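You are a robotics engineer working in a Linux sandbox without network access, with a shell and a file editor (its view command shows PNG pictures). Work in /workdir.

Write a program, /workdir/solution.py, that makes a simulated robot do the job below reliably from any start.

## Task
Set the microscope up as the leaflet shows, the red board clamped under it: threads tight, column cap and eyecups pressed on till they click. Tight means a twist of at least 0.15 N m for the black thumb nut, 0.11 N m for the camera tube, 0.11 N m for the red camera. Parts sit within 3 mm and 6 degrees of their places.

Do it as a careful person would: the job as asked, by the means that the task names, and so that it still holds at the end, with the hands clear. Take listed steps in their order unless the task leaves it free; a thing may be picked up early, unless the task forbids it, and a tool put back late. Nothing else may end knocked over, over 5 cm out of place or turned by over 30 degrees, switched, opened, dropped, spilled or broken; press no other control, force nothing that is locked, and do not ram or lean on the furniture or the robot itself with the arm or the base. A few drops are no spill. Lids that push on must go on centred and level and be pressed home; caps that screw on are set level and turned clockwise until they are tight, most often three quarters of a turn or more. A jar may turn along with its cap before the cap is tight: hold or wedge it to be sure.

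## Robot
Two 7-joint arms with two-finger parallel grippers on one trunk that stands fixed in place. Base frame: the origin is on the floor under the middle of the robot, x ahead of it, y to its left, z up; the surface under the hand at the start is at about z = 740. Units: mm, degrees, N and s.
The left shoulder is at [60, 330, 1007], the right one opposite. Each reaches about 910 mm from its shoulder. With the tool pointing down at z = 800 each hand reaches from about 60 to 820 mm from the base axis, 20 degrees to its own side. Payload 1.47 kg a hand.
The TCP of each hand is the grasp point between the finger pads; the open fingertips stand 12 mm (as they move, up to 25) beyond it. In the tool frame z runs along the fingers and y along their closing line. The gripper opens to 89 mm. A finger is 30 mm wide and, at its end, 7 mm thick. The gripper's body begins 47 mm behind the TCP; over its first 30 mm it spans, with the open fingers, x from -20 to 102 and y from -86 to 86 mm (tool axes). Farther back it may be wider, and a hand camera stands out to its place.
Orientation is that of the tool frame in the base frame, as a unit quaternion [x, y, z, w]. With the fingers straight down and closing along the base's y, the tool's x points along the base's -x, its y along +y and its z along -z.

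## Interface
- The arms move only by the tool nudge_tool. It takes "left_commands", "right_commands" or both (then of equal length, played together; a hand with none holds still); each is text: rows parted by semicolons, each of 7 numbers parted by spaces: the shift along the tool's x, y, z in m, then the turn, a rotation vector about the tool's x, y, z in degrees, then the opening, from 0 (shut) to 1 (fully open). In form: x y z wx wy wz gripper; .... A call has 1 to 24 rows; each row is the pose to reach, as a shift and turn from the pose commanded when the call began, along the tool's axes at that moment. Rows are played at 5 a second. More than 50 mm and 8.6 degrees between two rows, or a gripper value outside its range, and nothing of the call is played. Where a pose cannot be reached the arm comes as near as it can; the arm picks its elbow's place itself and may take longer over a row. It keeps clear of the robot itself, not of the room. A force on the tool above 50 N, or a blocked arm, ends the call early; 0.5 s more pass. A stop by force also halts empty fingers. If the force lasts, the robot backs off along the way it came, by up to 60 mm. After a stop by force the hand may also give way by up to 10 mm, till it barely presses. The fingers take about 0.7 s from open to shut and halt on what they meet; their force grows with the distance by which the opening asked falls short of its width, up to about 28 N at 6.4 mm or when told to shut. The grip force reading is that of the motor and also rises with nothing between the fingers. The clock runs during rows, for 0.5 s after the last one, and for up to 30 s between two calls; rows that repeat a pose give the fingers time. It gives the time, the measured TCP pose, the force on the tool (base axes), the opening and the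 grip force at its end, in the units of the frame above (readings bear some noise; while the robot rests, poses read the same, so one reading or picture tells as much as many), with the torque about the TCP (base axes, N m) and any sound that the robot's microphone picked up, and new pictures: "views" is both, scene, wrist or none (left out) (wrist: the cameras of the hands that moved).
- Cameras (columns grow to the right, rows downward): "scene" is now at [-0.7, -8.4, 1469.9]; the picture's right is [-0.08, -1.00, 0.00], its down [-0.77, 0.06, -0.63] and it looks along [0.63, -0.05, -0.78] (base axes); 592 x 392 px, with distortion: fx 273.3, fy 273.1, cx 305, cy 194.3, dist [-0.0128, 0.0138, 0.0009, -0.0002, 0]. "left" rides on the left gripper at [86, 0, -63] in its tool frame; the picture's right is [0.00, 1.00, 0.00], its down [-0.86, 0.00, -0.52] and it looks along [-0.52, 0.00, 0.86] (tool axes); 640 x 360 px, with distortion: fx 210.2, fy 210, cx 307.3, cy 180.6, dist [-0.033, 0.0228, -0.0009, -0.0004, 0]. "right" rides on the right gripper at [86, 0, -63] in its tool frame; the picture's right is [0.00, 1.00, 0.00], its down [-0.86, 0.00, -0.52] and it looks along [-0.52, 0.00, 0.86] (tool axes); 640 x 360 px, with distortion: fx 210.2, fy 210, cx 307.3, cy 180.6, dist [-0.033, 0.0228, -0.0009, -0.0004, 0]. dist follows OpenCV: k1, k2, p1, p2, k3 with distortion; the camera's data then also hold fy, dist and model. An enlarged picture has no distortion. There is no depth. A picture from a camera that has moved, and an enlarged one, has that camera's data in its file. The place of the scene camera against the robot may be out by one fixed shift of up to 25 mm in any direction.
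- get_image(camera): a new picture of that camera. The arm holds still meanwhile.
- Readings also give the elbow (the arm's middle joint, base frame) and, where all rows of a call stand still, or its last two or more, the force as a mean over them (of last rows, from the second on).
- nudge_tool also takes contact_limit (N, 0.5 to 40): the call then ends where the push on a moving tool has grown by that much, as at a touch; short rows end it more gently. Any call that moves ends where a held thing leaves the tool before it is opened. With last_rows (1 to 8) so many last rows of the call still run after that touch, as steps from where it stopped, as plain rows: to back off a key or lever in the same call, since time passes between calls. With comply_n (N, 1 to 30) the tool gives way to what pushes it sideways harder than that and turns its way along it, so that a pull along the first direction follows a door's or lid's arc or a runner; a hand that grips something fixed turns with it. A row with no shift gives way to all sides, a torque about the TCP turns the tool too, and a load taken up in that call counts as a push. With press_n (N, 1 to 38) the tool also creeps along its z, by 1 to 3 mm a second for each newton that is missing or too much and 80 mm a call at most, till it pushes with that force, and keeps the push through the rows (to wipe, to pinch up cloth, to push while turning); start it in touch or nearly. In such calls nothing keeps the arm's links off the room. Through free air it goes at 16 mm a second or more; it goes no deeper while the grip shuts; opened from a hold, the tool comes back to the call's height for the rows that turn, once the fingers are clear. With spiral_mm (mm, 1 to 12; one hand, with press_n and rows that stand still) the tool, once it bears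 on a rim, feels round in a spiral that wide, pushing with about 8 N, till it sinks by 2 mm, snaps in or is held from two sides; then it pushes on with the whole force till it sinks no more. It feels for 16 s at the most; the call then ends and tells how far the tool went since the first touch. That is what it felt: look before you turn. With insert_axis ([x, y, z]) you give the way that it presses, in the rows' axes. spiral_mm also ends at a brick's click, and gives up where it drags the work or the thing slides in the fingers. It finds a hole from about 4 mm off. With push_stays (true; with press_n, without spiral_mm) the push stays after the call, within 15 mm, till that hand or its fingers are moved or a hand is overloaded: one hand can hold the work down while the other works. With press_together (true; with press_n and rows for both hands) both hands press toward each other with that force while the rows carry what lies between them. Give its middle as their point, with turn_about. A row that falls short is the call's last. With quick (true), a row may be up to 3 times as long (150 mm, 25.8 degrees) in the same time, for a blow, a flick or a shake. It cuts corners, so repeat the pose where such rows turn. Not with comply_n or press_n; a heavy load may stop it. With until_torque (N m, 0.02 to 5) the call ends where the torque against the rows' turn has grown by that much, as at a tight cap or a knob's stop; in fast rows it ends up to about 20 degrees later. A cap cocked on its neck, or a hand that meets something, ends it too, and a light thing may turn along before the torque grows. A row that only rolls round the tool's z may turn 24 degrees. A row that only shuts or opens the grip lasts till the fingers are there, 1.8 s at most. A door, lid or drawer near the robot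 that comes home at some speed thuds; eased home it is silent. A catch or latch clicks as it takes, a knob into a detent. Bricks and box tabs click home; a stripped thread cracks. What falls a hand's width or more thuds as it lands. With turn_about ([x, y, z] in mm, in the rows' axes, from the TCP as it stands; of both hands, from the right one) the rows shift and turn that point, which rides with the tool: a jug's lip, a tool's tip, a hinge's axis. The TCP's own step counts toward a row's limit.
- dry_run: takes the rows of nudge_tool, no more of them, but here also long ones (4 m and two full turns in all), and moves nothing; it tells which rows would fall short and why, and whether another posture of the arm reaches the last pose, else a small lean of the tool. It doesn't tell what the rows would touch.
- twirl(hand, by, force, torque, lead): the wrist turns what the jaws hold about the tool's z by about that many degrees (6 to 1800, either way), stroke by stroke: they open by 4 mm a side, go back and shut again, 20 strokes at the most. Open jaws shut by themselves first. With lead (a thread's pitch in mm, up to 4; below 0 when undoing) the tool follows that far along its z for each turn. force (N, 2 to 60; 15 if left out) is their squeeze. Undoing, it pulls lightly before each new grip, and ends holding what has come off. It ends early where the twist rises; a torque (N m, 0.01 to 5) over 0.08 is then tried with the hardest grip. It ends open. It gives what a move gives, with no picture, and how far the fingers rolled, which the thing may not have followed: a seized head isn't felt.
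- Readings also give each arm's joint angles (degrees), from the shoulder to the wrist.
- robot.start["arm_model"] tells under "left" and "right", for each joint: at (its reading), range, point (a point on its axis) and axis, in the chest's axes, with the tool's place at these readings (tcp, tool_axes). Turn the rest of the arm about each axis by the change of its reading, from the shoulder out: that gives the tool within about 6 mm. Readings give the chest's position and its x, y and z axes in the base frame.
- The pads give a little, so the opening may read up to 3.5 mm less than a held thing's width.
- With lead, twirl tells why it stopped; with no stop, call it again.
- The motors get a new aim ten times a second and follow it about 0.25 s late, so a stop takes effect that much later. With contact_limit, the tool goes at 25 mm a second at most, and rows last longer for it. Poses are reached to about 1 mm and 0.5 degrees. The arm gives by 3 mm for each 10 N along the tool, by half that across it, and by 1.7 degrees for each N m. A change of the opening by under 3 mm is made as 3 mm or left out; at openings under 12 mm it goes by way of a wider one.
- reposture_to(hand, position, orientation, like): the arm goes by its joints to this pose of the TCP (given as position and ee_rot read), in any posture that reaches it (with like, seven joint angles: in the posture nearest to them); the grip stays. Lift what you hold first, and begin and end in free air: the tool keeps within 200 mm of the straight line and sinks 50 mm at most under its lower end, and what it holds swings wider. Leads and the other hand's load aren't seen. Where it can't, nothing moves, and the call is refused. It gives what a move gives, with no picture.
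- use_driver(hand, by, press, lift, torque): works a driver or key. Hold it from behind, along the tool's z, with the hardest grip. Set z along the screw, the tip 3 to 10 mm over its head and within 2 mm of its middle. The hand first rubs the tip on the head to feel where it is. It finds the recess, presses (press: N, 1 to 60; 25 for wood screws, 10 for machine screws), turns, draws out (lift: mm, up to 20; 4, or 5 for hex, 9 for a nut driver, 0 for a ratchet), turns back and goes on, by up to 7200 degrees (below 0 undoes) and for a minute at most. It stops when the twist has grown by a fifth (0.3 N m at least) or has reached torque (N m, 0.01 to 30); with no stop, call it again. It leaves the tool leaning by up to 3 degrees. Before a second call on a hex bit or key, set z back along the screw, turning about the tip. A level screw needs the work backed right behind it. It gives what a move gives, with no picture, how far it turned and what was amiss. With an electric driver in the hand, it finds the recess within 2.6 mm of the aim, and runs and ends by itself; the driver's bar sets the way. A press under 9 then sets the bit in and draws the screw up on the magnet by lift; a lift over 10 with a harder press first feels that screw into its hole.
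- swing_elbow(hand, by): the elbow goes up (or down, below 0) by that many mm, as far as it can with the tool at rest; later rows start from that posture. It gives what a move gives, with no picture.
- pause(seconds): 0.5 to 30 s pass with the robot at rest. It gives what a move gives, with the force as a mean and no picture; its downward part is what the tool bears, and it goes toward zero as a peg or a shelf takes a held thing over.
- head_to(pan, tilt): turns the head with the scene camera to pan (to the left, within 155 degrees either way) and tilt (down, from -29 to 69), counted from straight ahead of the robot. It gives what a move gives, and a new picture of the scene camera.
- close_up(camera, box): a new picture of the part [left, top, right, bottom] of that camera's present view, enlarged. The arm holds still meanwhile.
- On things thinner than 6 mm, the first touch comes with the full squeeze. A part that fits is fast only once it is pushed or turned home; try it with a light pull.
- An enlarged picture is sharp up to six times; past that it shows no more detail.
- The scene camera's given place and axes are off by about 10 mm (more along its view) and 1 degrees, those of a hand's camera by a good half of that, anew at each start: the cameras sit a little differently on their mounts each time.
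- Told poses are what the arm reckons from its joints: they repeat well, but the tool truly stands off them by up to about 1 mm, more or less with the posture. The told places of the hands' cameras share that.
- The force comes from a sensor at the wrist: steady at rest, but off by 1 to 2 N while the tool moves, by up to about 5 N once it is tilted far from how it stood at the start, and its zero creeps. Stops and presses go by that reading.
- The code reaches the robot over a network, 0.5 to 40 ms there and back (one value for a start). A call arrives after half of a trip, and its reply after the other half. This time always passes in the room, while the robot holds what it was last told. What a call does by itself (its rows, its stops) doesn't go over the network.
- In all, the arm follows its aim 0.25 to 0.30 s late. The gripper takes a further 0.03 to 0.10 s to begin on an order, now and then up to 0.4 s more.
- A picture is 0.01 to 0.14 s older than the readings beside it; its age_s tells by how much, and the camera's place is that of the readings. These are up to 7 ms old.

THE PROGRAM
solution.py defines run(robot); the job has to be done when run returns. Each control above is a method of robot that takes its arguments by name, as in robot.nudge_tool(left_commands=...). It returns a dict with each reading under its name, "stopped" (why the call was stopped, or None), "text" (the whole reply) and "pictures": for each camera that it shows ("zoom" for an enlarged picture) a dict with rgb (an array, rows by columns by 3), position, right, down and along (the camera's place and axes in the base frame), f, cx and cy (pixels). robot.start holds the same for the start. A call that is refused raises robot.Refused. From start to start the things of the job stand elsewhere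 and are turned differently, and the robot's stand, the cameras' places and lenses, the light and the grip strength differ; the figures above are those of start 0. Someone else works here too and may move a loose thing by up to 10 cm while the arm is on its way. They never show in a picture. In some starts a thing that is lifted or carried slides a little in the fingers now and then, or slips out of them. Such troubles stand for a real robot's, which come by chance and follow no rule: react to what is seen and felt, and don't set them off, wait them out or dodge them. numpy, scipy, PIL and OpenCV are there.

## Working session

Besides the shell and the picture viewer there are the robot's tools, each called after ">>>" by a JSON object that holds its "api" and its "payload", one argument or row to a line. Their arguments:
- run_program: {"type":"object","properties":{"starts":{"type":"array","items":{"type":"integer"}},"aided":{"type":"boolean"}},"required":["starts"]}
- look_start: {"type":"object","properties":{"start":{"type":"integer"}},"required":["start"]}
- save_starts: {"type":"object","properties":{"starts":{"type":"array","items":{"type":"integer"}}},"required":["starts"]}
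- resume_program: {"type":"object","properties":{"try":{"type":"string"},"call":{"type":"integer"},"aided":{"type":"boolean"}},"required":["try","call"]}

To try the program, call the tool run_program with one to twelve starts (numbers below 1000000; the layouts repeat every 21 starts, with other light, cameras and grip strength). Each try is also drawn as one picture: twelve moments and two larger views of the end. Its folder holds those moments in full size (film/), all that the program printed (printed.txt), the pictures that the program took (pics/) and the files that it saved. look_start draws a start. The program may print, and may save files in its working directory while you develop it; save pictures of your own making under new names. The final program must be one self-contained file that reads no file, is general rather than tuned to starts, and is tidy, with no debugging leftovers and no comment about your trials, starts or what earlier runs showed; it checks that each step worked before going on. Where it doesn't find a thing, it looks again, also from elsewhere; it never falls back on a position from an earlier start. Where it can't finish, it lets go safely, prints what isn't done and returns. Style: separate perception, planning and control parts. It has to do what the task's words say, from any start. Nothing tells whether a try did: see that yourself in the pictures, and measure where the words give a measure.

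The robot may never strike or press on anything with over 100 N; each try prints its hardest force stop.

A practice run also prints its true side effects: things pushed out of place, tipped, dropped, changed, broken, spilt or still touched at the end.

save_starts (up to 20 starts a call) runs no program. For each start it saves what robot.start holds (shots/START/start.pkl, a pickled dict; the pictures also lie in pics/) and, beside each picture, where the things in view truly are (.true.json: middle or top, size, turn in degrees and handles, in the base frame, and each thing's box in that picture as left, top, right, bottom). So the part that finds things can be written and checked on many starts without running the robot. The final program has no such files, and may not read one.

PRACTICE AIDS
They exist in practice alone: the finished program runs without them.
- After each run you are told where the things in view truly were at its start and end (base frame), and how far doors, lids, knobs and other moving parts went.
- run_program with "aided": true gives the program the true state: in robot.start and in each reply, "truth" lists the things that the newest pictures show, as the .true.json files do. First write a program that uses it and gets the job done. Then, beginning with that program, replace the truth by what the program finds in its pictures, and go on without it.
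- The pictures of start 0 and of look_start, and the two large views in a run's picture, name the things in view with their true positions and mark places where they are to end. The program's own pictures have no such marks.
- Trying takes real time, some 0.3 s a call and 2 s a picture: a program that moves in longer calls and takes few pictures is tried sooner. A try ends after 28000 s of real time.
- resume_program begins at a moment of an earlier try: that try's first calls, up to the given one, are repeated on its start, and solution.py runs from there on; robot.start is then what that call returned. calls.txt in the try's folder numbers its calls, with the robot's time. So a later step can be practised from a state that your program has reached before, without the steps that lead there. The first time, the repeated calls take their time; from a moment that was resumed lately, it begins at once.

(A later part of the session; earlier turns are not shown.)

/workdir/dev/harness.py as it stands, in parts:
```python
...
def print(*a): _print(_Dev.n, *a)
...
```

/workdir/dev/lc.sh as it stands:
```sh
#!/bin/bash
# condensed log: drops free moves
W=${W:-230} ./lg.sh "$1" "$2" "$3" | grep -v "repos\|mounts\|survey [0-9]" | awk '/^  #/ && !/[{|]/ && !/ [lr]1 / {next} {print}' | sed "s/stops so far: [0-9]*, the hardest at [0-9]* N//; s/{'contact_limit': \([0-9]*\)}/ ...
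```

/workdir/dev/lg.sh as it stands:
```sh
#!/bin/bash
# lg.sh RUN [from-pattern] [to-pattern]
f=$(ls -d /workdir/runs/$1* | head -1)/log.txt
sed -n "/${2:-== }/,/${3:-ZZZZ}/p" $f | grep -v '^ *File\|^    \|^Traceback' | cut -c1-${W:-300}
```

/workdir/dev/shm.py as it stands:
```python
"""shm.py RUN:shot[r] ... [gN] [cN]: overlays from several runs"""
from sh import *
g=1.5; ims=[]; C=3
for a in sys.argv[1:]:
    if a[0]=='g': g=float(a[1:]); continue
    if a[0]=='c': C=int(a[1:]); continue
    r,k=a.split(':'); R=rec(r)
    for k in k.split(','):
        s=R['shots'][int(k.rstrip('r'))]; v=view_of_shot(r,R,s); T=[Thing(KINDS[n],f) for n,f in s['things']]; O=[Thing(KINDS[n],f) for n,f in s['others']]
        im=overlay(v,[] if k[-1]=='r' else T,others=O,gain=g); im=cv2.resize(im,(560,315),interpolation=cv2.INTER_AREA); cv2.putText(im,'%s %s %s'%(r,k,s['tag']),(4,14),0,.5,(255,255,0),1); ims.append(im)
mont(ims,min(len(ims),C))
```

```bash
cd /workdir/dev; export OMP_NUM_THREADS=1 OPENBLAS_NUM_THREADS=1; sed -n 1,62p ../src/20_parts.py; W=200 ./lg.sh 024_start13 "== board" "== left clamp" | sed -n 12,26p; python3 shm.py 024_start13:19r,22r,29r,33r c2 2>&1 | tail -3
```

```text
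# =====================================================================================
# The things: shapes in mm, each with its origin under its axis and x toward the column
# =====================================================================================

TABLE = 740.0
TOPS = TABLE + np.array([0, 6, 13, 20])
SIDES = (1, -1)
CORNERS = list(product(SIDES, SIDES))

DECK, COLUMN_X, COLUMN_TOP, SOCKET_Y, STUD_Y = 20.0, 97.0, 216.0, 96.0, 44.0
PORT = shift(17.4, 0, 62)
MOUTHS = [shift(-46.7, 31 * side, 81.7) @ turn(Y, -30) for side in SIDES]

BASE = Shape([
    block('pale', 190, 240, 3.5, DECK, x=35, corner=16),
    block('pale', 48, 48, DECK, 27, x=COLUMN_X),
    block('pale', 42, 42, 27, 30, x=COLUMN_X),
    block('metal', 26, 26, 30, COLUMN_TOP, x=COLUMN_X, fillet=1),
    *(solid for a, b in CORNERS for solid in (
        block('dark', 3, 16, DECK, 24.7, x=29 * a, y=56.5 * b),
        block('dark', 16, 3, DECK, 24.7, x=18.5 * a, y=67 * b),
        block('dark', 3.4, 25, DECK, 35.7, x=14.7 * b, y=SOCKET_Y * a),
        block('dark', 25, 3.4, DECK, 35.7, y=SOCKET_Y * a + 14.7 * b)))], spacing=4)
HOLDER = Shape([
    block('blue', 52, 128, 0, 14, fillet=0.8),
    *(drum('metal', 6, 14, 35, y=STUD_Y * a, fillet=1) for a in SIDES),
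    *(block('blue', 2, 9, 14, 20.3, x=9.5 * a, y=56 * b) for a, b in CORNERS)])
BOARD = Shape([
    block('red', 34, 62, 0, 1.8, corner=3),
    block('dark', 14, 14, 1.8, 3.2, y=13),
    block('metal', 22, 22, 1.8, 4, y=-9, corner=1.5)], spacing=2)
CLAMP = Shape([
    block('metal', 16, 34, 0, 8, fillet=0.8, bore=4, round_bore=True),
    drum('dark', 8, 1, 7, crisp=False)], spacing=2)
NUT = Shape([drum('dark', 14.8, 0, 4, bore=4), drum('dark', 24, 4, 13, bore=3.2, fillet=0.8)], spacing=2)
SLEEVE = Shape([block('dark', 38, 38, 0, 110, bore=15.3, fillet=0.4), block('dark', 33, 33, 2.2, 107.8, bore=13.5)])
ARM = Shape([
    block('pale', 52, 52, 0, 60, bore=15.2, fillet=0.6),
    block('pale', 38, 40.5, 9, 31, x=-45, fillet=0.6),
    drum('dark', 74, 12.4, 31, x=-COLUMN_X, bore=27.4, fillet=0.6),
    *(drum('dark', 34, 26.7, 40.6, frame=shift(-41, 0, 16.4) @ turn(X, 90 * a), fillet=1.2) for a in SIDES),
    *(block('pale', 11, 3.8, 31, 39, x=-54.6, y=9.2 * a) for a in SIDES)])
CAP = Shape([
    block('dark', 34, 34, 0, 14, bore=13.2),
    block('dark', 30, 30, 11, 14, crisp=False),
    block('dark', 34, 34, 14, 16, flare=-2)], spacing=2)
ZOOM = Shape([
    drum('dark', 47.5, 0, 9.4, fillet=0.8),
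    drum('pale', 54, 9.4, 49, fillet=3),
    drum('pale', 65.5, 49, 54, fillet=0.8),
    drum('dark', 56.4, 54, 86),
    block('pale', 46, 46, 86, 107.5, bore=18.8, fillet=0.3),
    block('red', 16, 9.4, 49, 53, x=38, fillet=0.5)])
HEAD = Shape([
    block('pale', 34, 34, 0, 19, x=2.6, fillet=1),
    block('pale', 61, 54, 19, 58, x=9, corner=6, fillet=6),
    block('pale', 31, 98, 22, 37, x=-27.3, corner=7, fillet=7),
    drum('dark', 30, -4, 0, frame=PORT),
    drum('metal', 20, 0, 7, frame=PORT, fillet=1.2),
    *(drum('dark', 30, -24.4, 0, frame=mouth, bore=12.5) for mouth in MOUTHS),
    *(drum('pale', 34.4, -44.4, -24.4, frame=mouth, fillet=1) for mouth in MOUTHS)])
EYEPIECE = Shape([
 held True (0.4 0.1 -0.3 0.1 -0.0 -0.0) q(0.91) shot 22
 stand True base (602.0 59.9 739.8 0.0 -0.0 -0.1) q(0.63) shot 24
 placed holder (0.0 -0.1 -0.2 -1.0 -0.2 0.0) q(0.72) shot 25
  #70 t140 nudge r2 p(601.3 59.9 805.9) F(0.2 -0.3 0.0) T(0.04 0.03 0.00) w34.0 g28  
  #71 t142 nudge r8 p(602.2 59.2 798.9) F(0.1 -0.4 0.8) T(0.07 0.04 0.00) w34.0 g28 {'contact_limit': 5} stopped in row 8 (right hand): TOUCH
 lower left -0.0
 insert True (0.0 -0.3 -0.0)
  #72 t144 nudge r3 p(602.2 59.0 800.5) F(-0.3 -0.4 0.1) T(0.07 -0.04 0.00) w34.0 g28  
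  #73 t145 nudge r3 p(602.2 59.0 802.1) F(-0.1 -0.2 -0.2) T(0.04 -0.01 0.00) w34.0 g28  
  #74 t146 nudge r3 p(602.2 58.9 803.0) F(-0.2 -0.2 -0.1) T(0.03 -0.03 0.00) w34.0 g28  
  #75 t147 nudge r1 p(602.2 58.9 803.0) F(-0.2 -0.3 -0.1) T(0.04 -0.03 -0.01) w40.7 g0  
  #76 t148 nudge r5 p(601.6 60.0 863.1) F(-0.2 -0.7 -0.3) T(0.10 -0.02 -0.01) w40.7 g0  
 stand True base (602.5 59.6 739.9 0.0 -0.0 -0.0) q(0.66) shot 27
 placed holder (0.0 0.6 -0.2 0.8 0.0 -0.0) q(0.73) shot 28
 placed board (-0.5 5.1 1.1 1.3 0.0 0.5) q(0.83) shot 29
```

View /tmp/m.png

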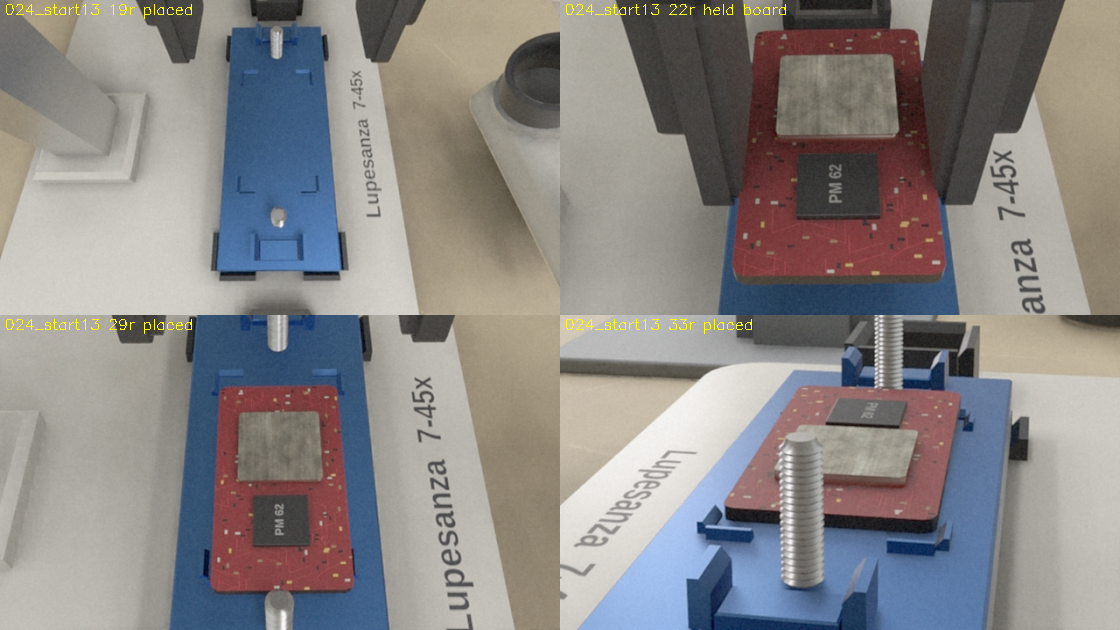

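```bash
cd /workdir/dev; for s in 0 5; do sed -n '/== board 0/,$p' ../runs/019_start$s/log.txt | grep -v repos | grep -E "==|held|TROUB|refit|board|w3[0-9]\.|w[0-9]\." | cut -c1-170 | head -36; echo; done
```

```text
== board 0
 refit board True (552.7 -294.2 755.0) tilt 0.0 d (1.0 1.5 0.0) a0.0 q(0.84 0.83) shot 48
 !! TROUBLE it is not found, or no hand can take it
== board 1
 !! TROUBLE it is not found, or no hand can take it
== board 2
 !! TROUBLE it is not found, or no hand can take it

== board 0
 refit board True (552.6 -144.5 755.0) tilt 0.0 d (0.6 1.0 0.0) a0.1 q(0.87 0.87) shot 43
 refit board True (552.2 -145.6 755.0) tilt 0.0 d (-0.4 -1.1 -0.0) a0.0 q(0.70 0.92) shot 44
 held True (-0.3 0.1 -0.6 0.1 -0.1 -0.1) q(0.84) shot 45
== board 1
 refit board True (466.0 100.5 742.0) tilt 0.0 d (1.0 0.5 0.0) a0.1 q(0.94 0.89) shot 46
 refit board True (465.4 100.0 742.0) tilt 0.0 d (-0.7 -0.5 -0.0) a0.1 q(0.79 0.93) shot 47
  #181 t347 nudge r1 p(467.3 104.5 769.0) F(0.2 -0.6 3.1) T(-0.04 -0.01 0.00) w0.0 g22  stopped in row 1 (right hand): the held thing left the tool; the commanded pose is
 !! TROUBLE the fingers did not get hold of it
  #182 t348 nudge r1 p(467.6 105.2 769.5) F(0.2 0.2 4.0) T(-0.01 0.03 -0.01) w7.6 g0  
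  #183 t351 nudge r5 p(467.4 103.4 817.3) F(-0.2 -0.1 -0.1) T(0.02 -0.02 -0.01) w8.1 g0 {'contact_limit': 15} 
  #184 t356 nudge r20 p(298.1 -479.5 1059.4) F(-0.2 0.2 -0.3) T(-0.02 -0.02 -0.01) w8.1 g0  
== board 2
 refit board True (467.7 98.9 742.0) tilt 0.0 d (2.3 -1.1 0.0) a0.6 q(0.97 0.96) shot 48
 refit board True (467.2 99.4 742.0) tilt 0.0 d (-0.5 0.5 0.0) a0.1 q(0.83 0.91) shot 49
  #192 t373 nudge r1 p(470.2 101.1 768.5) F(-0.3 -1.7 12.8) T(-0.03 0.01 -0.02) w0.0 g22  
 !! TROUBLE the fingers did not get hold of it
  #193 t375 nudge r1 p(470.8 101.4 769.4) F(-0.2 -0.7 2.7) T(0.02 0.01 -0.01) w7.6 g0  
  #194 t377 nudge r6 p(467.2 99.4 810.1) F(-0.1 -0.2 -0.1) T(0.02 -0.01 -0.01) w8.1 g0 {'contact_limit': 15} 
  #195 t382 nudge r21 p(299.8 -480.3 1057.7) F(-0.2 0.6 0.2) T(-0.06 -0.03 0.00) w8.1 g0  
```

```bash
cd /workdir/dev; W=200 ./lc.sh 024_start13 "== right nut" | grep -v "^  #.* l1 \|^  #.* r1 " | head -60; tail -3 ../runs/024_start13/log.txt | cut -c1-600
```

```text
== right nut  call 227  real 848s
 plan 12.4s nut right w24 g34/2.0 (431,-324,745 l10 r8 o38)>(465,-50,740 l34 r77 o38)
 refit nut True (426.4 -323.7 750.2) tilt 45.5 d (-0.9 0.3 0.0) a0.6 q(0.72 0.68 0.58 0.74 0.38 0.71) s60
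 refit nut True (425.5 -324.1 750.3) tilt 46.1 d (-0.8 -0.4 0.1) a0.6 q(0.68 0.63 0.78) s61
  #233 t454 r12 p(412.6 -322.7 772.0) F(-0.2 -0.3 0.4) T(0.06 -0.02 0.01) w38.0 g0 c6 
  #235 t458 r8 p(412.0 -322.4 811.2) F(0.1 -0.4 0.0) T(0.06 0.02 0.01) w23.2 g28 c18 
 held True (-0.5 0.0 0.8 -0.0 0.2 -0.0) q(0.74) s62
  #239 t468 r14 p(468.7 -55.4 772.3) F(0.2 0.0 1.0) T(-0.05 0.02 0.00) w23.2 g28 c5 row14 TOUCH
 lower left 0.4
 plan 5.4s nut left w24 g0/0.3 (465,-50,740 l0 r28 o38)>(602,14,782 l0 r120 o31)
 refit nut True (465.9 -50.3 746.5) tilt 0.0 d (0.9 -0.3 -0.0) a0.0 q(0.70 0.73) s63
 refit nut True (465.9 -50.4 746.5) tilt 0.0 d (-0.0 -0.2 -0.0) a0.0 q(0.75 0.77) s64
  #249 t489 l12 p(466.3 -50.7 769.8) F(0.4 -0.3 0.4) T(0.05 0.06 0.00) w38.0 g0 c6 
  #251 t493 l9 p(465.5 -50.4 809.6) F(0.0 -0.5 0.2) T(0.08 0.01 0.01) w23.9 g28 c18 
  #252 t495 l22 p(478.9 -43.2 917.7) F(0.6 -0.4 0.1) T(0.05 0.07 0.01) w0.0 g22  heard: thud | row6 the held thing left the tool; the commanded pose is now the measured 
 !! TROUBLE it slipped out of the fingers
  #254 t498 l5 p(479.1 -43.2 967.9) F(0.0 -0.5 -0.1) T(0.07 0.01 0.00) w9.9 g0 c15 
 stand True base (602.1 59.5 739.7 0.0 0.0 0.0) q(0.48) s74
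 plan 5.4s nut right w24 g0/0.3 (521,-71,740 l0 r173 o38)>(602,14,782 l0 r62 o31)
 refit nut True (521.8 -71.2 746.5) tilt 180.0 d (0.3 0.7 -0.0) a180.0 q(0.55 0.51 0.56 0.41 0.53) s85
 plan 19.2s nut None
 plan 10.2s nut None
 plan 26.4s nut None
 plan 16.9s nut None
  #290 t616 r6 p(521.0 -72.2 961.6) F(-0.3 -0.1 0.2) T(0.04 -0.03 -0.02) w88.8 g0 c15 
 plan 21.9s nut None
 plan 9.2s nut None
 plan 29.4s nut None
 plan 17.6s nut None
 !! TROUBLE it is not found, or no hand can take it
 stand True base (602.0 59.8 739.9 -0.0 0.0 -0.0) q(0.50) s97
 plan 22.4s nut None
 plan 3.9s nut None
 plan 15.4s nut None
 plan 62.7s nut None
 plan 83.9s nut None
 plan 12.7s nut None
 plan 10.6s nut None
 plan 10.3s nut None
 refit nut False (672.5 443.6 757.4) tilt 90.0 d (0.0 0.0 0.0) a0.0 q(0.11 0.16 0.17 0.15 0.12 0.12 0.21 0.34 0.16) s110
 plan 71.8s nut None
 plan 30.7s nut None
 plan 124.9s nut None
 plan 63.7s nut None
 !! TROUBLE it is not found, or no hand can take it
 stand True base (602.0 59.6 739.8 -0.0 0.0 -0.0) q(0.50) s122
 plan 71.3s nut None
 plan 15.3s nut None
 plan 32.2s nut None
 plan 68.0s nut None
 plan 42.9s nut None
 plan 11.9s nut None
 plan 12.3s nut None
 plan 15.8s nut None
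 refit nut False (661.7 443.6 746.5) tilt 0.0 d (0.0 0.0 0.0) a0.0 q(0.12 0.13 0.09 0.09 0.14 0.07 0.10 0.12 0.12) s135
 plan 34.5s nut None
 plan 16.4s nut None
 plan 66.9s nut None
 plan 60.9s nut None
 !! TROUBLE it is not found, or no hand can take it
 plan 54.0s nut None
 !! TROUBLE it is not found, or no hand can take it
 TRUTH holder 602,61,777 y90 t0; board 602,65,777 y-90 t2; clamp 602,105,782 y90 t4; clamp 602,17,780 y90 t6; nut 602,105,793 y-63 t0
```

```bash
cd /workdir/src; sed -n 290,523p 50_plan.py
```

```text
    def copes(self, frames, bodies):
        """Whether the arm gets from home through the frames with its joints off their ends and its forearm clear."""
        angles, points = (np.array(track) for track in zip(*self.joints.follow(frames)))
        spare = np.minimum(angles - self.joints.low, self.joints.high - angles).min()
        forearm = np.insert(np.linspace(points[:, 4], points[:, 3], 7, axis=1), 3, 55, axis=2)
        return spare > 8 and angles[:, 5].min() > 20 and clearance(forearm, [*bodies, *self.UNSEEN_ROOM], 1).min() > 0

    def balls(self, frames, held):
        """The balls of the hand, the wrist and the forearm at each frame, with more margin far from the TCP."""
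        root, wrist, forearm = self.posture(frames)
        held = np.c_[held[:, :3], held[:, 3] + np.interp(np.linalg.norm(held[:, :3], axis=1), (55, 115), (0, 4))]
        limb = [((root + wrist) / 2, 55)] + [(wrist + up * forearm, 68 + up / 14) for up in range(0, 281, 70)]
        limb = np.stack([np.c_[centres, np.full(len(frames), radius)] for centres, radius in limb], axis=1)
        return np.concatenate([spread_balls(frames, held), limb], axis=1)

    def state(self, frame):
        along = frame[:3, 2]
        return np.r_[frame[:3, 3], unit(np.cross(-Z, along))[:2] * angle_between(-Z, along), self.roll(frame)[0]]

    @staticmethod
    def frames(states):
        lean = Rotation.from_rotvec(states[:, 3:] * (1, 1, 0), degrees=True)
        frames = np.tile(pose(), (len(states), 1, 1))
        frames[:, :3, :3] = (lean * Rotation.from_rotvec(states[:, 3:] * Z, degrees=True)).as_matrix()
        frames[:, :3, 3] = states[:, :3]
        return frames @ DOWN

    def between(self, first, second, stride, swing):
        """Frames from one state to another, at most the stride (mm) and the swing (degrees) apart."""
        change = second - first
        count = int(max(np.linalg.norm(change[:3]) / stride, (np.linalg.norm(change[3:5]) + abs(change[5])) / swing))
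        return self.frames(np.linspace(first, second, count + 2))

    def along(self, states, stride, swing):
        return np.concatenate([self.between(*ends, stride, swing)[1:] for ends in zip(states, states[1:])])


def cheapest_path(costs, revise):
    """The cheapest nodes from node 0 to node 1, where revise tells what a link with a hopeful cost really costs."""
    while True:
        best, before = np.r_[0, np.full(len(costs) - 1, np.inf)], np.zeros(len(costs), int)
        changed = np.array([0])
        while len(changed):
            offers = best[changed, None] + costs[changed]
            better = np.flatnonzero(offers.min(axis=0) < np.minimum(best, best[1]))
            before[better], best[better] = changed[offers.argmin(axis=0)[better]], offers.min(axis=0)[better]
            changed = better
        if np.isinf(best[1]):
            return None
        path = [1]
        while path[0]:
            path.insert(0, before[path[0]])
        for link in reversed(list(zip(path, path[1:]))):
            cost = revise(*sorted(link))
            if cost > costs[link] + 1e-6:
                costs[link] = costs[link[::-1]] = cost
                break
        else:
            return path


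def find_way(limb, start, end, held, bodies):
    """States from start to end that keep the arm and what it holds clear of the bodies, and high over the table."""
    ends = [limb.state(start), limb.state(end)]
    states = list(ends)
    for state, pull, rise in product(ends, (0, 0.3, 0.6, 1), (0, 50, 110, 190)):
        front = np.array([450, 200 * limb.side, max(state[2], 930)])
        states.append(np.r_[state[:3] + pull * (front - state[:3]) + rise * Z, state[3:]])
        if pull == 1 or rise == 110:
            states.append(states[-1] * (1, 1, 1, 0, 0, 1))
    plain, chance = len(states), np.random.default_rng(0)
    states = np.r_[states, np.repeat(states, 5, axis=0) + chance.normal(size=(5 * plain, 6)) * (70, 90, 40, 12, 12, 30)]
    change = states[:, None] - states
    lengths = np.linalg.norm(change[..., :3], axis=2) + np.linalg.norm(change[..., 3:], axis=2) + 40
    at_ends = limb.balls(np.array([start, end]), held)
    room, lowest = clearance(at_ends, bodies, 20), min(25, headroom(at_ends).min() - 2)
    if room[1] < -3:
        return None

    def crowding(frames):
        balls = limb.balls(frames, held)
        away = np.linalg.norm(frames[:, None, :3, 3] - [start[:3, 3], end[:3, 3]], axis=2)
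        least = np.minimum(10, (room - 2 + 0.08 * away).min(axis=1))
        return excess(-clearance(balls, bodies, 40), -40, -least), excess(-headroom(balls), -135, -lowest)

    @lru_cache(maxsize=None)
    def revise(first, second):
        frames = limb.between(states[first], states[second], 20, 10)
        strain, roll = limb.strain(frames)[1:-1], limb.roll(frames)[1]
        if np.isinf(strain).any() or np.abs(np.diff(roll)).max() > 90:
            return np.inf
        near, low = crowding(frames)
        sideways = np.linalg.norm(change[first, second] * (1, 1, 0, 1, 1, 1)) + 1
        return lengths[first, second] * (1 + 8 * near.mean()) + 8 * sideways * low.mean() + 2 * strain.sum()

    for count in (plain, len(states)):
        frames = limb.frames(states[:count])
        free = np.isfinite(limb.strain(frames) + sum(crowding(frames))) | (np.arange(count) < 2)
        costs = np.where(free & free[:, None], lengths[:count, :count], np.inf)
        if path := cheapest_path(costs * (1 if count == plain else 3), revise):
            return list(states[path])


# =====================================================================================
# Planning: which hand takes a thing how, and where it is put down on the way
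# =====================================================================================

STROKE = 90


@dataclass(eq=False)
class Station:
    """A place of a thing: its like frames, its way out, and how far and how wide open the empty hand comes.

    A seat has its step, and a crowd of bodies that have yet to be set up before its turn comes.
    """
    frames: list
    way_out: np.ndarray
    standoff: float = 140.0
    gaps: tuple = (7.0, 3.5)
    cost: float = 0.0
    drop: float = 0.0
    step: Step = None
    crowd: tuple = ()

    @property
    def stroke(self):
        return STROKE if self.step and self.step.twist else 0

    def sweeps(self, frames, tools, count):
        """The tool's frames along the empty hand's way, and along the way that it goes with the thing."""
        shares = np.linspace(0, 1, count) ** 2
        strokes = [frames @ turn(Z, -self.stroke * share) @ inverse(frames) @ tools
                   for share in np.linspace(1, 0, count, endpoint=False) if self.stroke]
        return (np.array([tools @ shift(z=-self.standoff * share) for share in shares] + strokes),
                np.array([pose(self.way_out * share) @ tools for share in shares[::max(1, count // 6)]]
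                         + [pose(self.way_out) @ tools]))


@dataclass(eq=False)
class Visit:
    """A hand's call at a station."""
    station: Station
    frame: np.ndarray
    tool: np.ndarray
    opening: float

    @property
    def rest(self):
        return moved(self.frame, -self.station.drop * Z)

    @property
    def hover(self):
        return self.tool @ shift(z=-self.station.standoff)

    @property
    def lifted(self):
        return moved(self.tool, self.station.way_out)


@dataclass
class Leg:
    thing: Thing
    limb: Limb
    grasp: Grasp
    pick: Visit
    put: Visit

    @property
    def lean(self):
        return max(angle_between(visit.tool[:3, 2], -Z) for visit in (self.pick, self.put))

    @property
    def in_place(self):
        """Whether the thing is on its thread already, and so is only turned on."""
        return self.pick.station.step is not None


def lying_station(thing):
    return Station([thing.frame @ spin for spin in thing.kind.turns], 40 * Z)


def seat_station(step, seat, crowd):
    spins = Kind('thread', None, Kind.ROUND).turns if step.twist else KINDS[step.kind].turns
    return Station([seat @ shift(z=step.drop) @ spin for spin in spins], seat[:3, 2] * (step.guided + 25),
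                   standoff=60, gaps=(3.5,), drop=step.drop, step=step, crowd=crowd)


def spare_stations(thing, bodies, outline):
    """Free places on the table at which the thing can be put down to be taken anew."""
    kind = thing.kind
    toppled = angle_between(thing.frame[:3, 2], Z) > 60
    rests = [rest for rest in kind.rests if rest[2, 2] > 0.99 or toppled and abs(rest[2, 2]) < 0.25][:3]
    spots = np.array(list(product(range(440, 761, 25), range(-500, 501, 25), [TABLE])), float)
    stations = []
    for rest in rests:
        upright = rest[2, 2] > 0.99
        drops = (0, 6) if upright and toppled and kind.shape.bounds[1][2] < 17 else (0,)
        for yaw in range(0, 360 // kind.symmetry if upright else 360, 30):
            frames = np.array([pose(spot) @ turn(Z, yaw) @ rest for spot in spots[:1]]).repeat(len(spots), axis=0)
            frames[:, :3, 3] += spots - spots[0]
            balls = spread_balls(frames, shape_balls(kind.shape, pose())[::3])
            room = np.minimum(clearance(balls, bodies, 70), inside(outline, balls).min(axis=1) + 5)
            worth = 3 * excess(-room, -70, -14) + np.abs(spots[:, 1]) / 600 + np.abs(spots[:, 0] - 500) / 400
            for _ in range(8 if upright else 3):
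                best = worth.argmin()
                if np.isfinite(worth[best]):
                    stations += [replace(lying_station(Thing(kind, moved(frames[best], drop * Z))),
                                         cost=2.5 + worth[best] / 2 + drop / 4, drop=drop) for drop in drops]
                worth[np.linalg.norm(spots - spots[best], axis=1) < 110] = np.inf
    return stations


@lru_cache(maxsize=None)
def suits(kind, grasp, opening):
    """Whether the open hand gets to the grasp, and shuts, without meeting the thing elsewhere."""
    way = np.array([grasp.tool @ shift(z=-back) for back in range(0, 61, 6)])
    thing = [Body(kind.shape, pose())]
    return (clearance(spread_balls(way, hand_balls(opening)), thing, 5).min() > 2
            and clearance(spread_balls(way[:1], hand_balls(grasp.width)), thing, 5).min() > -1.2)


class RouteSearch:
    """Finds the legs by which the hands bring a thing from the first station to the second, by way of others."""

    def __init__(self, thing, stations, holds, bodies):
        self.thing, self.kind, self.stations, self.holds, self.bodies = thing, thing.kind, stations, holds, bodies
        self.hopes, self.visits = [self.screen(station) for station in stations], {}
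        self.costs = np.array([hopes.min(axis=1) for hopes in self.hopes])

    def screen(self, station):
        """The hopeful cost of each hold at each of the station's frames, by reach and by height over the table."""
        hopes = np.full((len(self.holds), len(station.frames)), np.inf)
        for limb, width in {(limb, grasp.width) for limb, grasp in self.holds}:
```

```bash
cd /workdir/dev; cat p4.py; echo ------; cat p2.py; echo -----; cat p5.py; W=200 ./lc.sh 024_start15 "== sleeve" | head -30
```

```text
"""p4.py RUN STEP [shot]: replays the planning of a step with the scene of a state or of a survey shot"""
from sh import *
import lib, collections
def world(r,step,shot=None):
    R=rec(r); st=R['states'][step]; sc=Scene(); sc.outline=np.array(st['outline'])
    sc.things=[Thing(KINDS[n],np.array(f)) for n,f in st['things']]; sc.placed={k:sc.things[i] for k,i in st['placed'].items()}
    if shot is not None:
        s=R['shots'][shot]; T=[Thing(KINDS[n],f) for n,f in s['things']+s['others']]
        sc.placed={k:min((t for t in T if t.kind is p.kind),key=lambda t:np.linalg.norm(t.centre-p.centre)) for k,p in sc.placed.items()}; sc.things=T
    for t in sc.things: t.frame=frame_of(twist_of(t.frame))
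    S=R['start']; limbs=[Limb(n,Joints(S['arm_model'][n],S['chest position'])) for n in ('left','right')]
    return sc,Planner(limbs,sc),[s for s in STEPS if s.name==step][0]
def desc(l):
    def v(x):
        s=l.limb.state(x.tool); return '(%d,%d,%d l%d r%d o%d)'%(*x.frame[:3,3],np.hypot(*s[3:5]),l.limb.roll(x.tool)[1],x.opening)
    return '%s w%d g%d/%.1f %s>%s'%(l.limb.name,l.grasp.width,angle_between(l.grasp.tool[:3,2],-Z),l.grasp.cost,v(l.pick),v(l.put))
def trace(verbose=True):
    why=[]; ow=lib.find_way; oc=Limb.copes; op=Planner.passable; orr=RouteSearch.route
    def fw(*a):
        r=ow(*a); why.append('way' if r is not None else 'NOWAY'); return r
    def cp(s,frames,bodies):
        r=oc(s,frames,bodies)
        if not r:
            A,P=(np.array(t) for t in zip(*s.joints.follow(frames))); sp=np.minimum(A-s.joints.low,s.joints.high-A); i,j=np.unravel_index(sp.argmin(),sp.shape)
            fa=np.insert(np.linspace(P[:,4],P[:,3],7,axis=1),3,55,axis=2)
            why.append('spare %.0f j%d=%.0f @%.0f%% j6min %.0f clear %.0f room %.0f'%(sp.min(),j+1,A[i,j],100*i/len(A),A[:,5].min(),clearance(fa,bodies,30).min(),clearance(fa,s.UNSEEN_ROOM,30).min()))
        return r
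    def ps(s,leg,b):
        why.clear(); t=time.time(); r=op(s,leg,b)
        if verbose: print('   ','ok ' if r else 'BAD',desc(leg),' '.join(why),'%.1fs'%(time.time()-t),flush=True)
        return r
    def rt(s,*a):
        t=time.time(); print('  route',s.kind.name,len(s.stations),'stations; holds at source',np.isfinite(s.costs[0]).sum(),'goal',np.isfinite(s.costs[1]).sum(),flush=True); r=orr(s,*a); print('  ->%.1f'%r[0],r[1] and desc(r[1]),'visits',len(s.visits),'left at source',np.isfinite(s.costs[0]).sum(),'%.0fs'%(time.time()-t),flush=True); return r
    lib.find_way=fw; Limb.copes=cp; Planner.passable=ps; RouteSearch.route=rt
if __name__=='__main__':
    sc,P,step=world(sys.argv[1],sys.argv[2],int(sys.argv[3]) if len(sys.argv)>3 else None); trace()
    for t in P.things_for(step)[:1]:
        print(t.kind.name,t.centre,'tilt',angle_between(t.frame[:3,2],Z),'near',[(o.kind.name,o.centre.round()) for o in sc.others(t) if o.distance([t.centre])[0]<110])
        P.first_leg(t,step,sc.others(t))
------
from p1 import *
from collections import Counter
def why(sc,th,station,B,n=150):
    holds=[(l,g) for l in LIMBS for g in grasps_of(th.kind)]
    R=RouteSearch(th,[station],holds,B); H=R.hopes[0]; c=Counter(); B=B+list(station.crowd)
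    idx=np.argwhere(np.isfinite(H)); N=len(idx); idx=idx[np.random.default_rng(0).permutation(N)[:n]]; best=(np.inf,)
    for h,v in idx:
        l,g=holds[h]; cost,vis=R.visit(station,l,g,station.frames[v]); tag=l.name[0]+':'
        if np.isfinite(cost): c[tag+'ok%d'%angle_between(g.tool[:3,2],-Z)]+=1; continue
        if not suits(th.kind,g,round(g.width+7,1)): c[tag+'self']+=1; continue
        e,la=station.sweeps(station.frames[v],station.frames[v]@g.tool,13); balls=l.balls(np.r_[e,la],hand_balls(round(g.width+7,1)))
        if headroom(balls).min()<1: c[tag+'table']+=1; continue
        b=min(B,key=lambda b:clearance(balls,[b],12).min()); part='/arm' if clearance(balls[:,:-6],[b],12).min()>.7 else ''; c[tag+getattr(b,'kind',KINDS['base']).name+part]+=1
        best=min(best,(-round(clearance(balls,[b],12).min(),1),tag,getattr(b,'kind',KINDS['base']).name,part,g.width,int(angle_between(vis.tool[:3,2] if vis else (station.frames[v]@g.tool)[:3,2],-Z))))
    print('   ',N,dict(c.most_common(9)),'nearest miss',best)
if __name__=='__main__':
    for a in sys.argv[1:]:
        s,k=a.split(':'); sc=scene(int(s))
        for th in sc.loose(KINDS[k]):
            print(s,k,th.centre.round(),'z',th.frame[:3,2],'yaw %d'%heading(th.frame[:3,0]),'base',sc.placed['base'].frame[1,3].round(), [(o.kind.name,o.centre.round().tolist()) for o in sc.others(th) if o.distance([th.centre])[0]<70])
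            why(sc,th,lying_station(th),sc.others(th))
-----
"""p5.py RUN N [kinds]: can a thing dropped at random in each of its rests be brought to its seat?"""
from p4 import *
r=sys.argv[1]; N=int(sys.argv[2]); only=sys.argv[3:]; rng=np.random.default_rng(1)
for st in STEPS:
    if st.name.startswith('right') or only and st.kind not in only: continue
    k=KINDS[st.kind]
    for rest in k.rests:
        out=[]; t0=time.time()
        for n in range(N):
            sc,P,_=world(r,'holder')
            for e in STEPS[:STEPS.index(st)]:
                t=P.things_for(e)[0]; t.frame=sc.placed[e.parent].frame@e.seat; sc.placed[e.name]=t
            th=P.things_for(st)[0]; sc.things=[t for t in sc.things if t is th or t.kind is not k or t in sc.placed.values()]
            while True:
                th.frame=shift(rng.uniform(440,780),rng.uniform(-400,400),TABLE)@turn(Z,rng.uniform(0,360))@rest
                if clearance(shape_balls(k.shape,th.frame)[None],sc.others(th),30)[0]>8: break
            at=th.centre[:2].round().astype(int); res='LOOP'; leans=[]
            for j in range(6):
                l=P.next_leg(st)
                if not l: res='NO@%d(%d,%d)'%(j,*at); break
                l.thing.frame=l.put.rest; leans.append(l.lean)
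                if l.put.station.step: res='%d/l%d'%(j+1,max(leans)); break
            out.append(res)
        print(k.name,'tilt %.0f'%angle_between(rest[:3,2],Z),'up',rest[2,:3].round(1),' '.join(out),'%.0fs'%(time.time()-t0),flush=True)
== sleeve  call 461  real 1285s
 plan 43.4s sleeve None
 plan 88.9s sleeve None
 plan 51.0s sleeve None
 plan 70.2s sleeve None
 refit sleeve True (882.5 8.3 795.0) tilt 0.0 d (-0.1 1.0 -0.0) a1.2 q(0.86 0.80) s86
 plan 71.4s sleeve None
 plan 72.7s sleeve None
 plan 48.8s sleeve None
 plan 41.5s sleeve None
 !! TROUBLE it is not found, or no hand can take it
 stand True base (601.3 -40.8 739.8 0.0 0.0 -0.1) q(0.50) s98
 plan 53.0s sleeve None
 plan 50.2s sleeve None
 plan 31.9s sleeve None
 plan 37.2s sleeve None
 plan 35.9s sleeve None
 plan 44.8s sleeve None
 plan 21.8s sleeve None
 plan 27.4s sleeve None
 !! TROUBLE it is not found, or no hand can take it
 stand True base (601.5 -40.1 739.7 -0.0 -0.0 0.1) q(0.53) s122
 plan 32.3s sleeve None
 plan 69.1s sleeve None
 plan 42.2s sleeve None
 plan 27.1s sleeve None
 plan 47.3s sleeve None
 plan 34.4s sleeve None
 plan 46.3s sleeve None
 plan 47.8s sleeve None
```

```bash
cd /workdir/dev; export OMP_NUM_THREADS=1 OPENBLAS_NUM_THREADS=1; (timeout 500 python3 p4.py 024_start15 sleeve 86 2>&1 | cut -c1-200 | head -50) ; cat p1.py | head -30; python3 - <<'E'
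import json,glob
for s in range(21):
    fs=glob.glob('/workdir/shots/%d/pics/*scene*.true.json'%s)+glob.glob('/workdir/shots/%d/*scene*.true.json'%s)
    if not fs: continue
    T=json.load(open(fs[0]))
    T=T if isinstance(T,list) else T.get('things',T)
    if s==0: print(str(T)[:600])
    break
E
```

```text
sleeve [882.47   8.34 794.99] tilt 0.0008267848949760796 near []
  route sleeve 2 stations; holds at source 10 goal 356
    BAD left w38 g49/3.6 (882,8,739 l49 r153 o52)>(698,-40,769 l49 r220 o45) way way way spare 33 j4=148 @86% j6min 9 clear 30 room 30 0.5s
    BAD left w38 g59/3.4 (882,8,739 l59 r153 o52)>(698,-40,769 l60 r102 o45) way way way spare 35 j2=83 @33% j6min -8 clear 30 room 30 0.4s
    BAD left w38 g59/3.1 (882,8,739 l59 r153 o52)>(698,-40,769 l59 r221 o45) way way way spare 33 j4=148 @85% j6min -7 clear 30 room 30 0.5s
    BAD left w38 g59/4.0 (882,8,739 l59 r152 o52)>(698,-40,769 l60 r102 o45) way way way spare 36 j3=139 @99% j6min -8 clear 30 room 30 0.4s
    BAD left w38 g59/3.7 (882,8,739 l59 r153 o52)>(698,-40,769 l59 r222 o45) way way way spare 33 j4=148 @85% j6min -7 clear 30 room 30 0.4s
    BAD left w38 g59/3.4 (882,8,739 l59 r153 o52)>(698,-40,769 l60 r103 o45) way way way spare 35 j2=83 @33% j6min -6 clear 30 room 30 0.5s
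    BAD left w38 g59/4.0 (882,8,739 l59 r153 o52)>(698,-40,769 l59 r221 o45) way way way spare 33 j4=148 @85% j6min -6 clear 30 room 30 0.5s
  ->inf None visits 23 left at source 1 4s
  route sleeve 24 stations; holds at source 10 goal 356
    BAD left w38 g49/3.6 (882,8,739 l49 r153 o52)>(465,-125,740 l49 r246 o52) way way way spare 21 j4=160 @85% j6min 9 clear 30 room 30 0.8s
    BAD left w38 g59/2.7 (882,8,739 l59 r153 o52)>(465,-125,740 l59 r86 o52) way way way spare 33 j2=85 @27% j6min -7 clear 29 room 30 1.0s
    BAD left w38 g59/3.1 (882,8,739 l59 r153 o52)>(440,75,740 l59 r94 o52) way way way spare 15 j7=-160 @99% j6min -7 clear 30 room 30 1.0s
    BAD left w38 g59/4.0 (882,8,739 l59 r152 o52)>(665,-250,740 l59 r198 o52) way way way spare 36 j2=82 @29% j6min -21 clear 30 room 30 1.0s
    BAD left w38 g59/3.4 (882,8,739 l59 r153 o52)>(440,75,740 l59 r66 o52) way way way spare 1 j7=-174 @99% j6min -8 clear 30 room 30 1.0s
    BAD left w38 g59/3.7 (882,8,739 l59 r153 o52)>(465,-125,740 l59 r208 o52) way way way spare -1 j5=-176 @99% j6min -95 clear 30 room 30 1.0s
    BAD left w38 g59/3.4 (882,8,739 l59 r153 o52)>(465,350,740 l59 r59 o52) way way way spare 31 j1=-144 @99% j6min -6 clear 30 room 30 0.8s
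    BAD left w38 g59/4.0 (882,8,739 l59 r153 o52)>(665,-250,740 l59 r158 o52) way way way spare 36 j3=139 @99% j6min -17 clear 30 room 30 0.9s
  ->inf None visits 129 left at source 0 8s
from lib import *
ST=pickle.load(open('/workdir/shots/0/start.pkl','rb'))
LIMBS=[Limb(n,Joints(ST['arm_model'][n],ST['chest position'])) for n in ('left','right')]
def desc(l):
    def v(x):
        s=l.limb.state(x.tool); return '(%d,%d l%d r%d o%d)'%(x.frame[0,3],x.frame[1,3],np.hypot(*s[3:5]),l.limb.roll(x.tool)[1],x.opening)
    return '%s %s g%d/%.1f %s>%s'%(l.thing.kind.name,l.limb.name[0],angle_between(l.grasp.tool[:3,2],-Z),l.grasp.cost,v(l.pick),v(l.put))
def scene(s):
    sc=Scene(); sc.things=[Thing(KINDS[n],f) for n,f in pickle.load(open('det/%d.pkl'%s,'rb'))]; sc.outline=pickle.load(open('det/o%d.pkl'%s,'rb'))
    sc.placed={'base':[t for t in sc.things if t.kind.name=='base'][0]}
    for t in sc.things:
        if t.kind.loose and t.kind.name!='arm' and (t.kind.unrest(t.frame)<8 or t.kind.name=='clamp'): t.frame=t.kind.righted(t.kind.levelled(t.frame))
        if t.kind.loose: sc.settle(t,t.centre+Z)
    return sc
def sim(s,full):
    sc=scene(s); P=Planner(LIMBS,sc); o=[]; t00=time.time(); costs=[]
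    old=P.route
    def route(*a,**k):
        r=old(*a,**k); costs.append(round(float(r[0]),1)); return r
    P.route=route
    for st in STEPS:
        if st.name=='arm':
            U=P.open_steps()[1:]
            for _ in range(2):
                U=[u for u in U if P.is_urgent(u)]; V=[]
                for later in U[::-1]:
                    t0=time.time(); costs.clear(); l=P.early_leg(later)
                    if l: l.thing.frame=l.put.frame
                    else: V.append(later)
                    o.append('EARLY %s %s %s %.0fs'%(later.name,l and desc(l),costs,time.time()-t0))
[{'name': 'blue board holder', 'centre': [656.0, -306.0, 757.0], 'size': [128.0, 52.0, 35.0], 'yaw': -91.0, 'tilt': 0, 'foot_top_z': [740.0, 775.0], 'box': [347, 171, 386, 185]}, {'name': 'red logic board', 'centre': [552.0, -295.0, 755.0], 'size': [62.0, 34.0, 4.0], 'yaw': -90.0, 'tilt': 0, 'foot_top_z': [753.0, 757.0], 'box': [361, 195, 380, 204]}, {'name': 'toe clamp', 'centre': [552.0, -375.0, 757.0], 'size': [34.0, 16.0, 8.0], 'yaw': -90.0, 'tilt': 0, 'foot_top_z': [753.0, 761.0], 'box': [388, 194, 399, 200]}, {'name': 'toe clamp', 'centre': [552.0, -442.0, 757.0], 'size': [34.0, 16.0, 8.
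```

```bash
cd /workdir/dev; python3 - <<'E'
import json,glob,numpy as np
for s in range(20):
    fs=glob.glob('/workdir/shots/%d/**/*.true.json'%s,recursive=True)
    seen={}
    for f in fs:
        T=json.load(open(f)); T=T if isinstance(T,list) else T.get('things',T)
        for t in T: seen[(t['name'],tuple(t['centre']))]=t
    far=sorted(((min(np.hypot(c[0]-60,c[1]-330),np.hypot(c[0]-60,c[1]+330)),n,c) for n,c in seen),reverse=True)[:3]
    print(s,'; '.join('%s %d,%d (%d)'%(n.split()[-1],c[0],c[1],d) for d,n,c in far))
E
grep -h "refit .* True" ../runs/024_start*/log.txt | awk '{for(i=1;i<=NF;i++) if($i=="d") {x=substr($(i+1),2); y=$(i+2); if (x*x+y*y>200) print $0}}' | cut -c1-110 | head; grep -c "not where it was" ../runs/024*/log.txt | tr '\n' ' '
```

```text
0 nut 814,-65 (799); body 820,143 (782); lamp 781,-247 (725)
1 sleeve 895,180 (848); lamp 725,-294 (665); lamp 683,-535 (655)
2 lamp 833,-246 (777); sleeve 778,52 (769); arm 805,246 (749)
3 sleeve 829,-50 (818); body 807,111 (778); nut 776,-151 (738)
4 sleeve 839,51 (827); holder 829,-121 (796); cap 744,-534 (713)
5 nut 844,-24 (841); sleeve 892,304 (832); arm 825,484 (780)
6 lamp 810,-8 (816); lamp 778,-176 (734); sleeve 705,124 (677)
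7 holder 838,36 (831); lamp 798,-69 (782); arm 742,398 (685)
8 body 879,27 (873); head 819,166 (776); lamp 793,-232 (739)
9 body 873,117 (840); lamp 825,-56 (812); lamp 759,-120 (729)
10 lamp 817,-143 (779); sleeve 762,152 (724); arm 747,349 (687)
11 sleeve 890,215 (837); lamp 838,34 (832); arm 782,400 (725)
12 body 829,62 (814); sleeve 846,168 (802); lamp 795,-173 (751)
13 sleeve 894,216 (841); nut 811,-44 (803); eyecup 774,-266 (716)
14 sleeve 836,111 (806); body 857,256 (800); lamp 806,-91 (783)
15 sleeve 884,8 (884); eyepiece 855,242 (799); lamp 779,-259 (722)
16 arm 829,211 (778); lamp 804,-442 (752); eyecup 792,-267 (734)
17 lamp 792,12 (798); sleeve 839,275 (780); lamp 799,-238 (744)
18 sleeve 919,167 (874); lamp 808,-21 (809); lamp 819,-300 (759)
19 lamp 815,-140 (778); arm 798,322 (738); lamp 764,-367 (704)
../runs/024_start0/log.txt:0 ../runs/024_start1/log.txt:0 ../runs/024_start10/log.txt:0 ../runs/024_start12/log.txt:0 ../runs/024_start13/log.txt:1 ../runs/024_start14/log.txt:0 ../runs/024_start15/log.txt:0 ../runs/024_start16/log.txt:0 ../runs/024_start2/log.txt:0 ../runs/024_start4/log.txt:0 ../runs/024_start5/log.txt:2 ../runs/024_start8/log.txt:0 
```

```bash
cd /workdir/dev; W=190 ./lc.sh 024_start8 "== zoom" | grep -v "^  #.* l1 \|^  #.* r1 \|^ stand\|^ placed\|^ lower\|^ insert\|None$" | head -70; grep -n "TROUBLE\|^==" ../runs/024_start8/log.txt | cut -c1-80
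```

```text
== zoom  call 692  real 2194s
 plan 1.2s zoom left w46 g14/1.0 (689,175,740 l14 r195 o60)>(602,-39,861 l15 r219 o53)
 refit zoom True (689.2 180.1 793.7) tilt 0.0 d (-7.1 5.1 -0.0) a88.5 q(0.73 0.65) s169
 plan 1.1s zoom left w46 g14/1.0 (688,173,739 l15 r193 o60)>(602,-39,861 l14 r120 o53)
 refit zoom True (688.8 180.0 793.8) tilt 0.0 d (-0.3 -0.1 0.0) a0.0 q(0.68 0.67) s170
 refit zoom True (689.1 179.8 793.8) tilt 0.0 d (0.3 -0.1 0.0) a0.1 q(0.70 0.75) s171
  #700 t1327 l12 p(684.5 173.9 853.5) F(-0.5 0.4 -0.5) T(-0.06 -0.08 -0.03) w59.7 g0 c6 
  #702 t1331 l9 p(685.2 173.8 894.4) F(-0.4 0.5 -0.7) T(-0.07 -0.07 -0.03) w12.8 g3 c18 row9 the held thing left the tool; the commanded pose
 !! TROUBLE it slipped out of the fingers
  #704 t1335 l6 p(672.4 174.3 942.3) F(-0.4 0.3 -0.7) T(-0.05 -0.08 -0.03) w22.0 g0 c15 
 plan 41.8s zoom left w46 g104/3.3 (688,156,762 l32 r85 o60)>(505,432,772 l21 r71 o60)
 refit zoom True (672.6 108.3 786.2) tilt 70.2 d (-0.9 -1.1 0.8) a2.4 q(0.42 0.42 0.35 0.42 0.42 0.43 0.32 0.30 0.47) s192
 refit zoom True (672.9 108.3 786.9) tilt 69.7 d (0.2 -0.1 0.6) a0.6 q(0.45 0.39 0.37 0.39 0.23 0.31 0.20 0.39 0.45) s193
  #742 t1445 l12 p(658.8 67.3 811.7) F(-0.6 0.5 -0.8) T(-0.12 -0.05 0.04) w59.7 g0 c6 
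  #744 t1449 l8 p(659.8 67.7 851.5) F(-0.5 0.5 -5.2) T(-0.32 0.02 0.03) w46.1 g28 c18 
 held True (-1.4 0.0 2.1 0.0 -1.3 0.1) q(0.59) s194
  #748 t1458 l14 p(482.6 331.7 789.6) F(-0.2 0.6 -3.4) T(-0.20 -0.02 0.00) w46.1 g28 c5 row13 TOUCH
 plan 23.8s zoom left w46 g49/2.3 (505,432,772 l42 r91 o60)>(690,174,740 l49 r86 o60)
 refit zoom True (488.7 381.2 779.1) tilt 90.8 d (-4.3 1.2 0.2) a5.4 q(0.53 0.53 0.53 0.54 0.41 0.52 0.54 0.54 0.57) s195
 refit zoom True (489.1 381.8 779.1) tilt 90.4 d (0.4 0.6 -0.0) a0.4 q(0.60 0.59 0.60 0.59 0.59 0.35 0.59 0.59 0.75) s196
  #760 t1480 l12 p(473.6 325.5 777.6) F(0.0 0.0 -0.4) T(0.02 0.01 -0.01) w59.7 g0 c6 
  #762 t1484 l8 p(474.1 324.6 817.1) F(-0.3 0.3 -4.6) T(-0.25 0.03 -0.04) w46.1 g28 c18 
 held True (-0.7 0.0 0.3 0.2 0.1 -0.1) q(0.73) s197
  #768 t1495 l14 p(690.3 179.7 853.3) F(-0.2 0.6 -3.0) T(-0.09 -0.09 0.05) w46.1 g28 c5 row14 TOUCH
 plan 0.7s zoom left w46 g14/1.0 (690,174,740 l14 r195 o60)>(602,-40,861 l14 r120 o53)
 refit zoom True (690.7 179.5 793.7) tilt 0.0 d (0.7 -1.8 -0.0) a0.5 q(0.75 0.68) s198
 refit zoom True (690.6 179.3 793.7) tilt 0.0 d (-0.2 -0.2 -0.0) a0.0 q(0.73 0.76) s199
  #778 t1515 l12 p(686.7 172.7 853.7) F(-0.3 0.3 -0.7) T(-0.04 -0.06 -0.03) w59.7 g0 c6 
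  #780 t1519 l9 p(685.8 172.3 893.9) F(-0.4 0.4 -4.8) T(-0.06 -0.07 -0.03) w46.1 g28 c18 
 held True (-0.5 0.0 0.2 0.0 0.4 0.1) q(0.56) s200
  #785 t1531 l21 p(601.9 -37.6 975.1) F(-0.6 0.6 -2.7) T(-0.08 -0.10 0.01) w46.1 g28 c5 row21 TOUCH
 check felt (-0.1 -0.6 -0.9 -0.0 -0.1 -0.2) seen (0.4 -0.7 -0.4 -0.1 -0.4 0.2) at (608.7 -41.2 914.7)
 TRUTH holder 602,-40,777 y90 t0; board 602,-39,776 y-90 t0; clamp 602,4,780 y-92 t1; clamp 601,-83,780 y-88 t1; sleeve 699,-40,825 y-90 t0; arm 645,-40,909 y-90 t1; body 609,-40,915 y-90 t1
== head  call 792  real 2543s
 refit head False (782.9 417.6 781.6) tilt 101.6 d (0.0 0.0 0.0) a0.0 q(0.22 0.19 0.45 0.41 0.40 0.46 0.41 0.41 0.43) s208
 !! TROUBLE it is not found, or no hand can take it
 refit head True (779.7 414.8 783.0) tilt 105.7 d (-0.5 -1.1 -1.0) a4.2 q(0.45 0.45 0.45 0.45 0.45 0.44 0.44 0.43 0.34) s233
 !! TROUBLE it is not found, or no hand can take it
 refit head True (779.8 414.3 781.6) tilt 101.6 d (-0.7 -1.8 -2.2) a8.0 q(0.44 0.43 0.43 0.44 0.43 0.43 0.43 0.42 0.23) s258
 !! TROUBLE it is not found, or no hand can take it
 refit head False (783.6 417.1 781.6) tilt 101.6 d (0.0 0.0 0.0) a0.0 q(0.23 0.16 0.43 0.43 0.43 0.44 0.41 0.40 0.45) s279
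 !! TROUBLE it is not found, or no hand can take it
 refit head False (780.3 416.4 783.9) tilt 109.8 d (0.0 0.0 0.0) a0.0 q(0.26 0.43 0.43 0.43 0.44 0.44 0.43 0.44 0.44) s304
 !! TROUBLE it is not found, or no hand can take it
 refit head False (780.4 416.0 784.0) tilt 109.9 d (0.0 0.0 0.0) a0.0 q(0.27 0.45 0.45 0.45 0.45 0.45 0.45 0.46 0.45) s329
 !! TROUBLE it is not found, or no hand can take it
 TRUTH holder 602,-40,777 y90 t0; board 602,-39,776 y-90 t0; clamp 602,4,780 y-92 t1; clamp 601,-83,780 y-88 t1; sleeve 699,-40,825 y-90 t0; arm 645,-40,909 y-90 t1; body 609,-40,915 y-90 t1
23:== holder  call 36  real 332s
48:== board  call 56  real 401s
78:== left clamp  call 79  real 447s
108:== right clamp  call 102  real 493s
138:== left nut  call 125  real 538s
163:== right nut  call 240  real 816s
186:== left nut  call 376  real 1106s
202:== sleeve  call 420  real 1182s
239:== arm  call 452  real 1313s
250: !! TROUBLE it slipped out of the fingers
308: !! TROUBLE it slipped out of the fingers
365: !! TROUBLE it slipped out of the fingers
446:== cap  call 658  real 2123s
485:== zoom  call 692  real 2194s
498: !! TROUBLE it slipped out of the fingers
592:== head  call 792  real 2543s
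601: !! TROUBLE it is not found, or no hand can take it
633: !! TROUBLE it is not found, or no hand can take it
665: !! TROUBLE it is not found, or no hand can take it
697: !! TROUBLE it is not found, or no hand can take it
725: !! TROUBLE it is not found, or no hand can take it
753: !! TROUBLE it is not found, or no hand can take it
```

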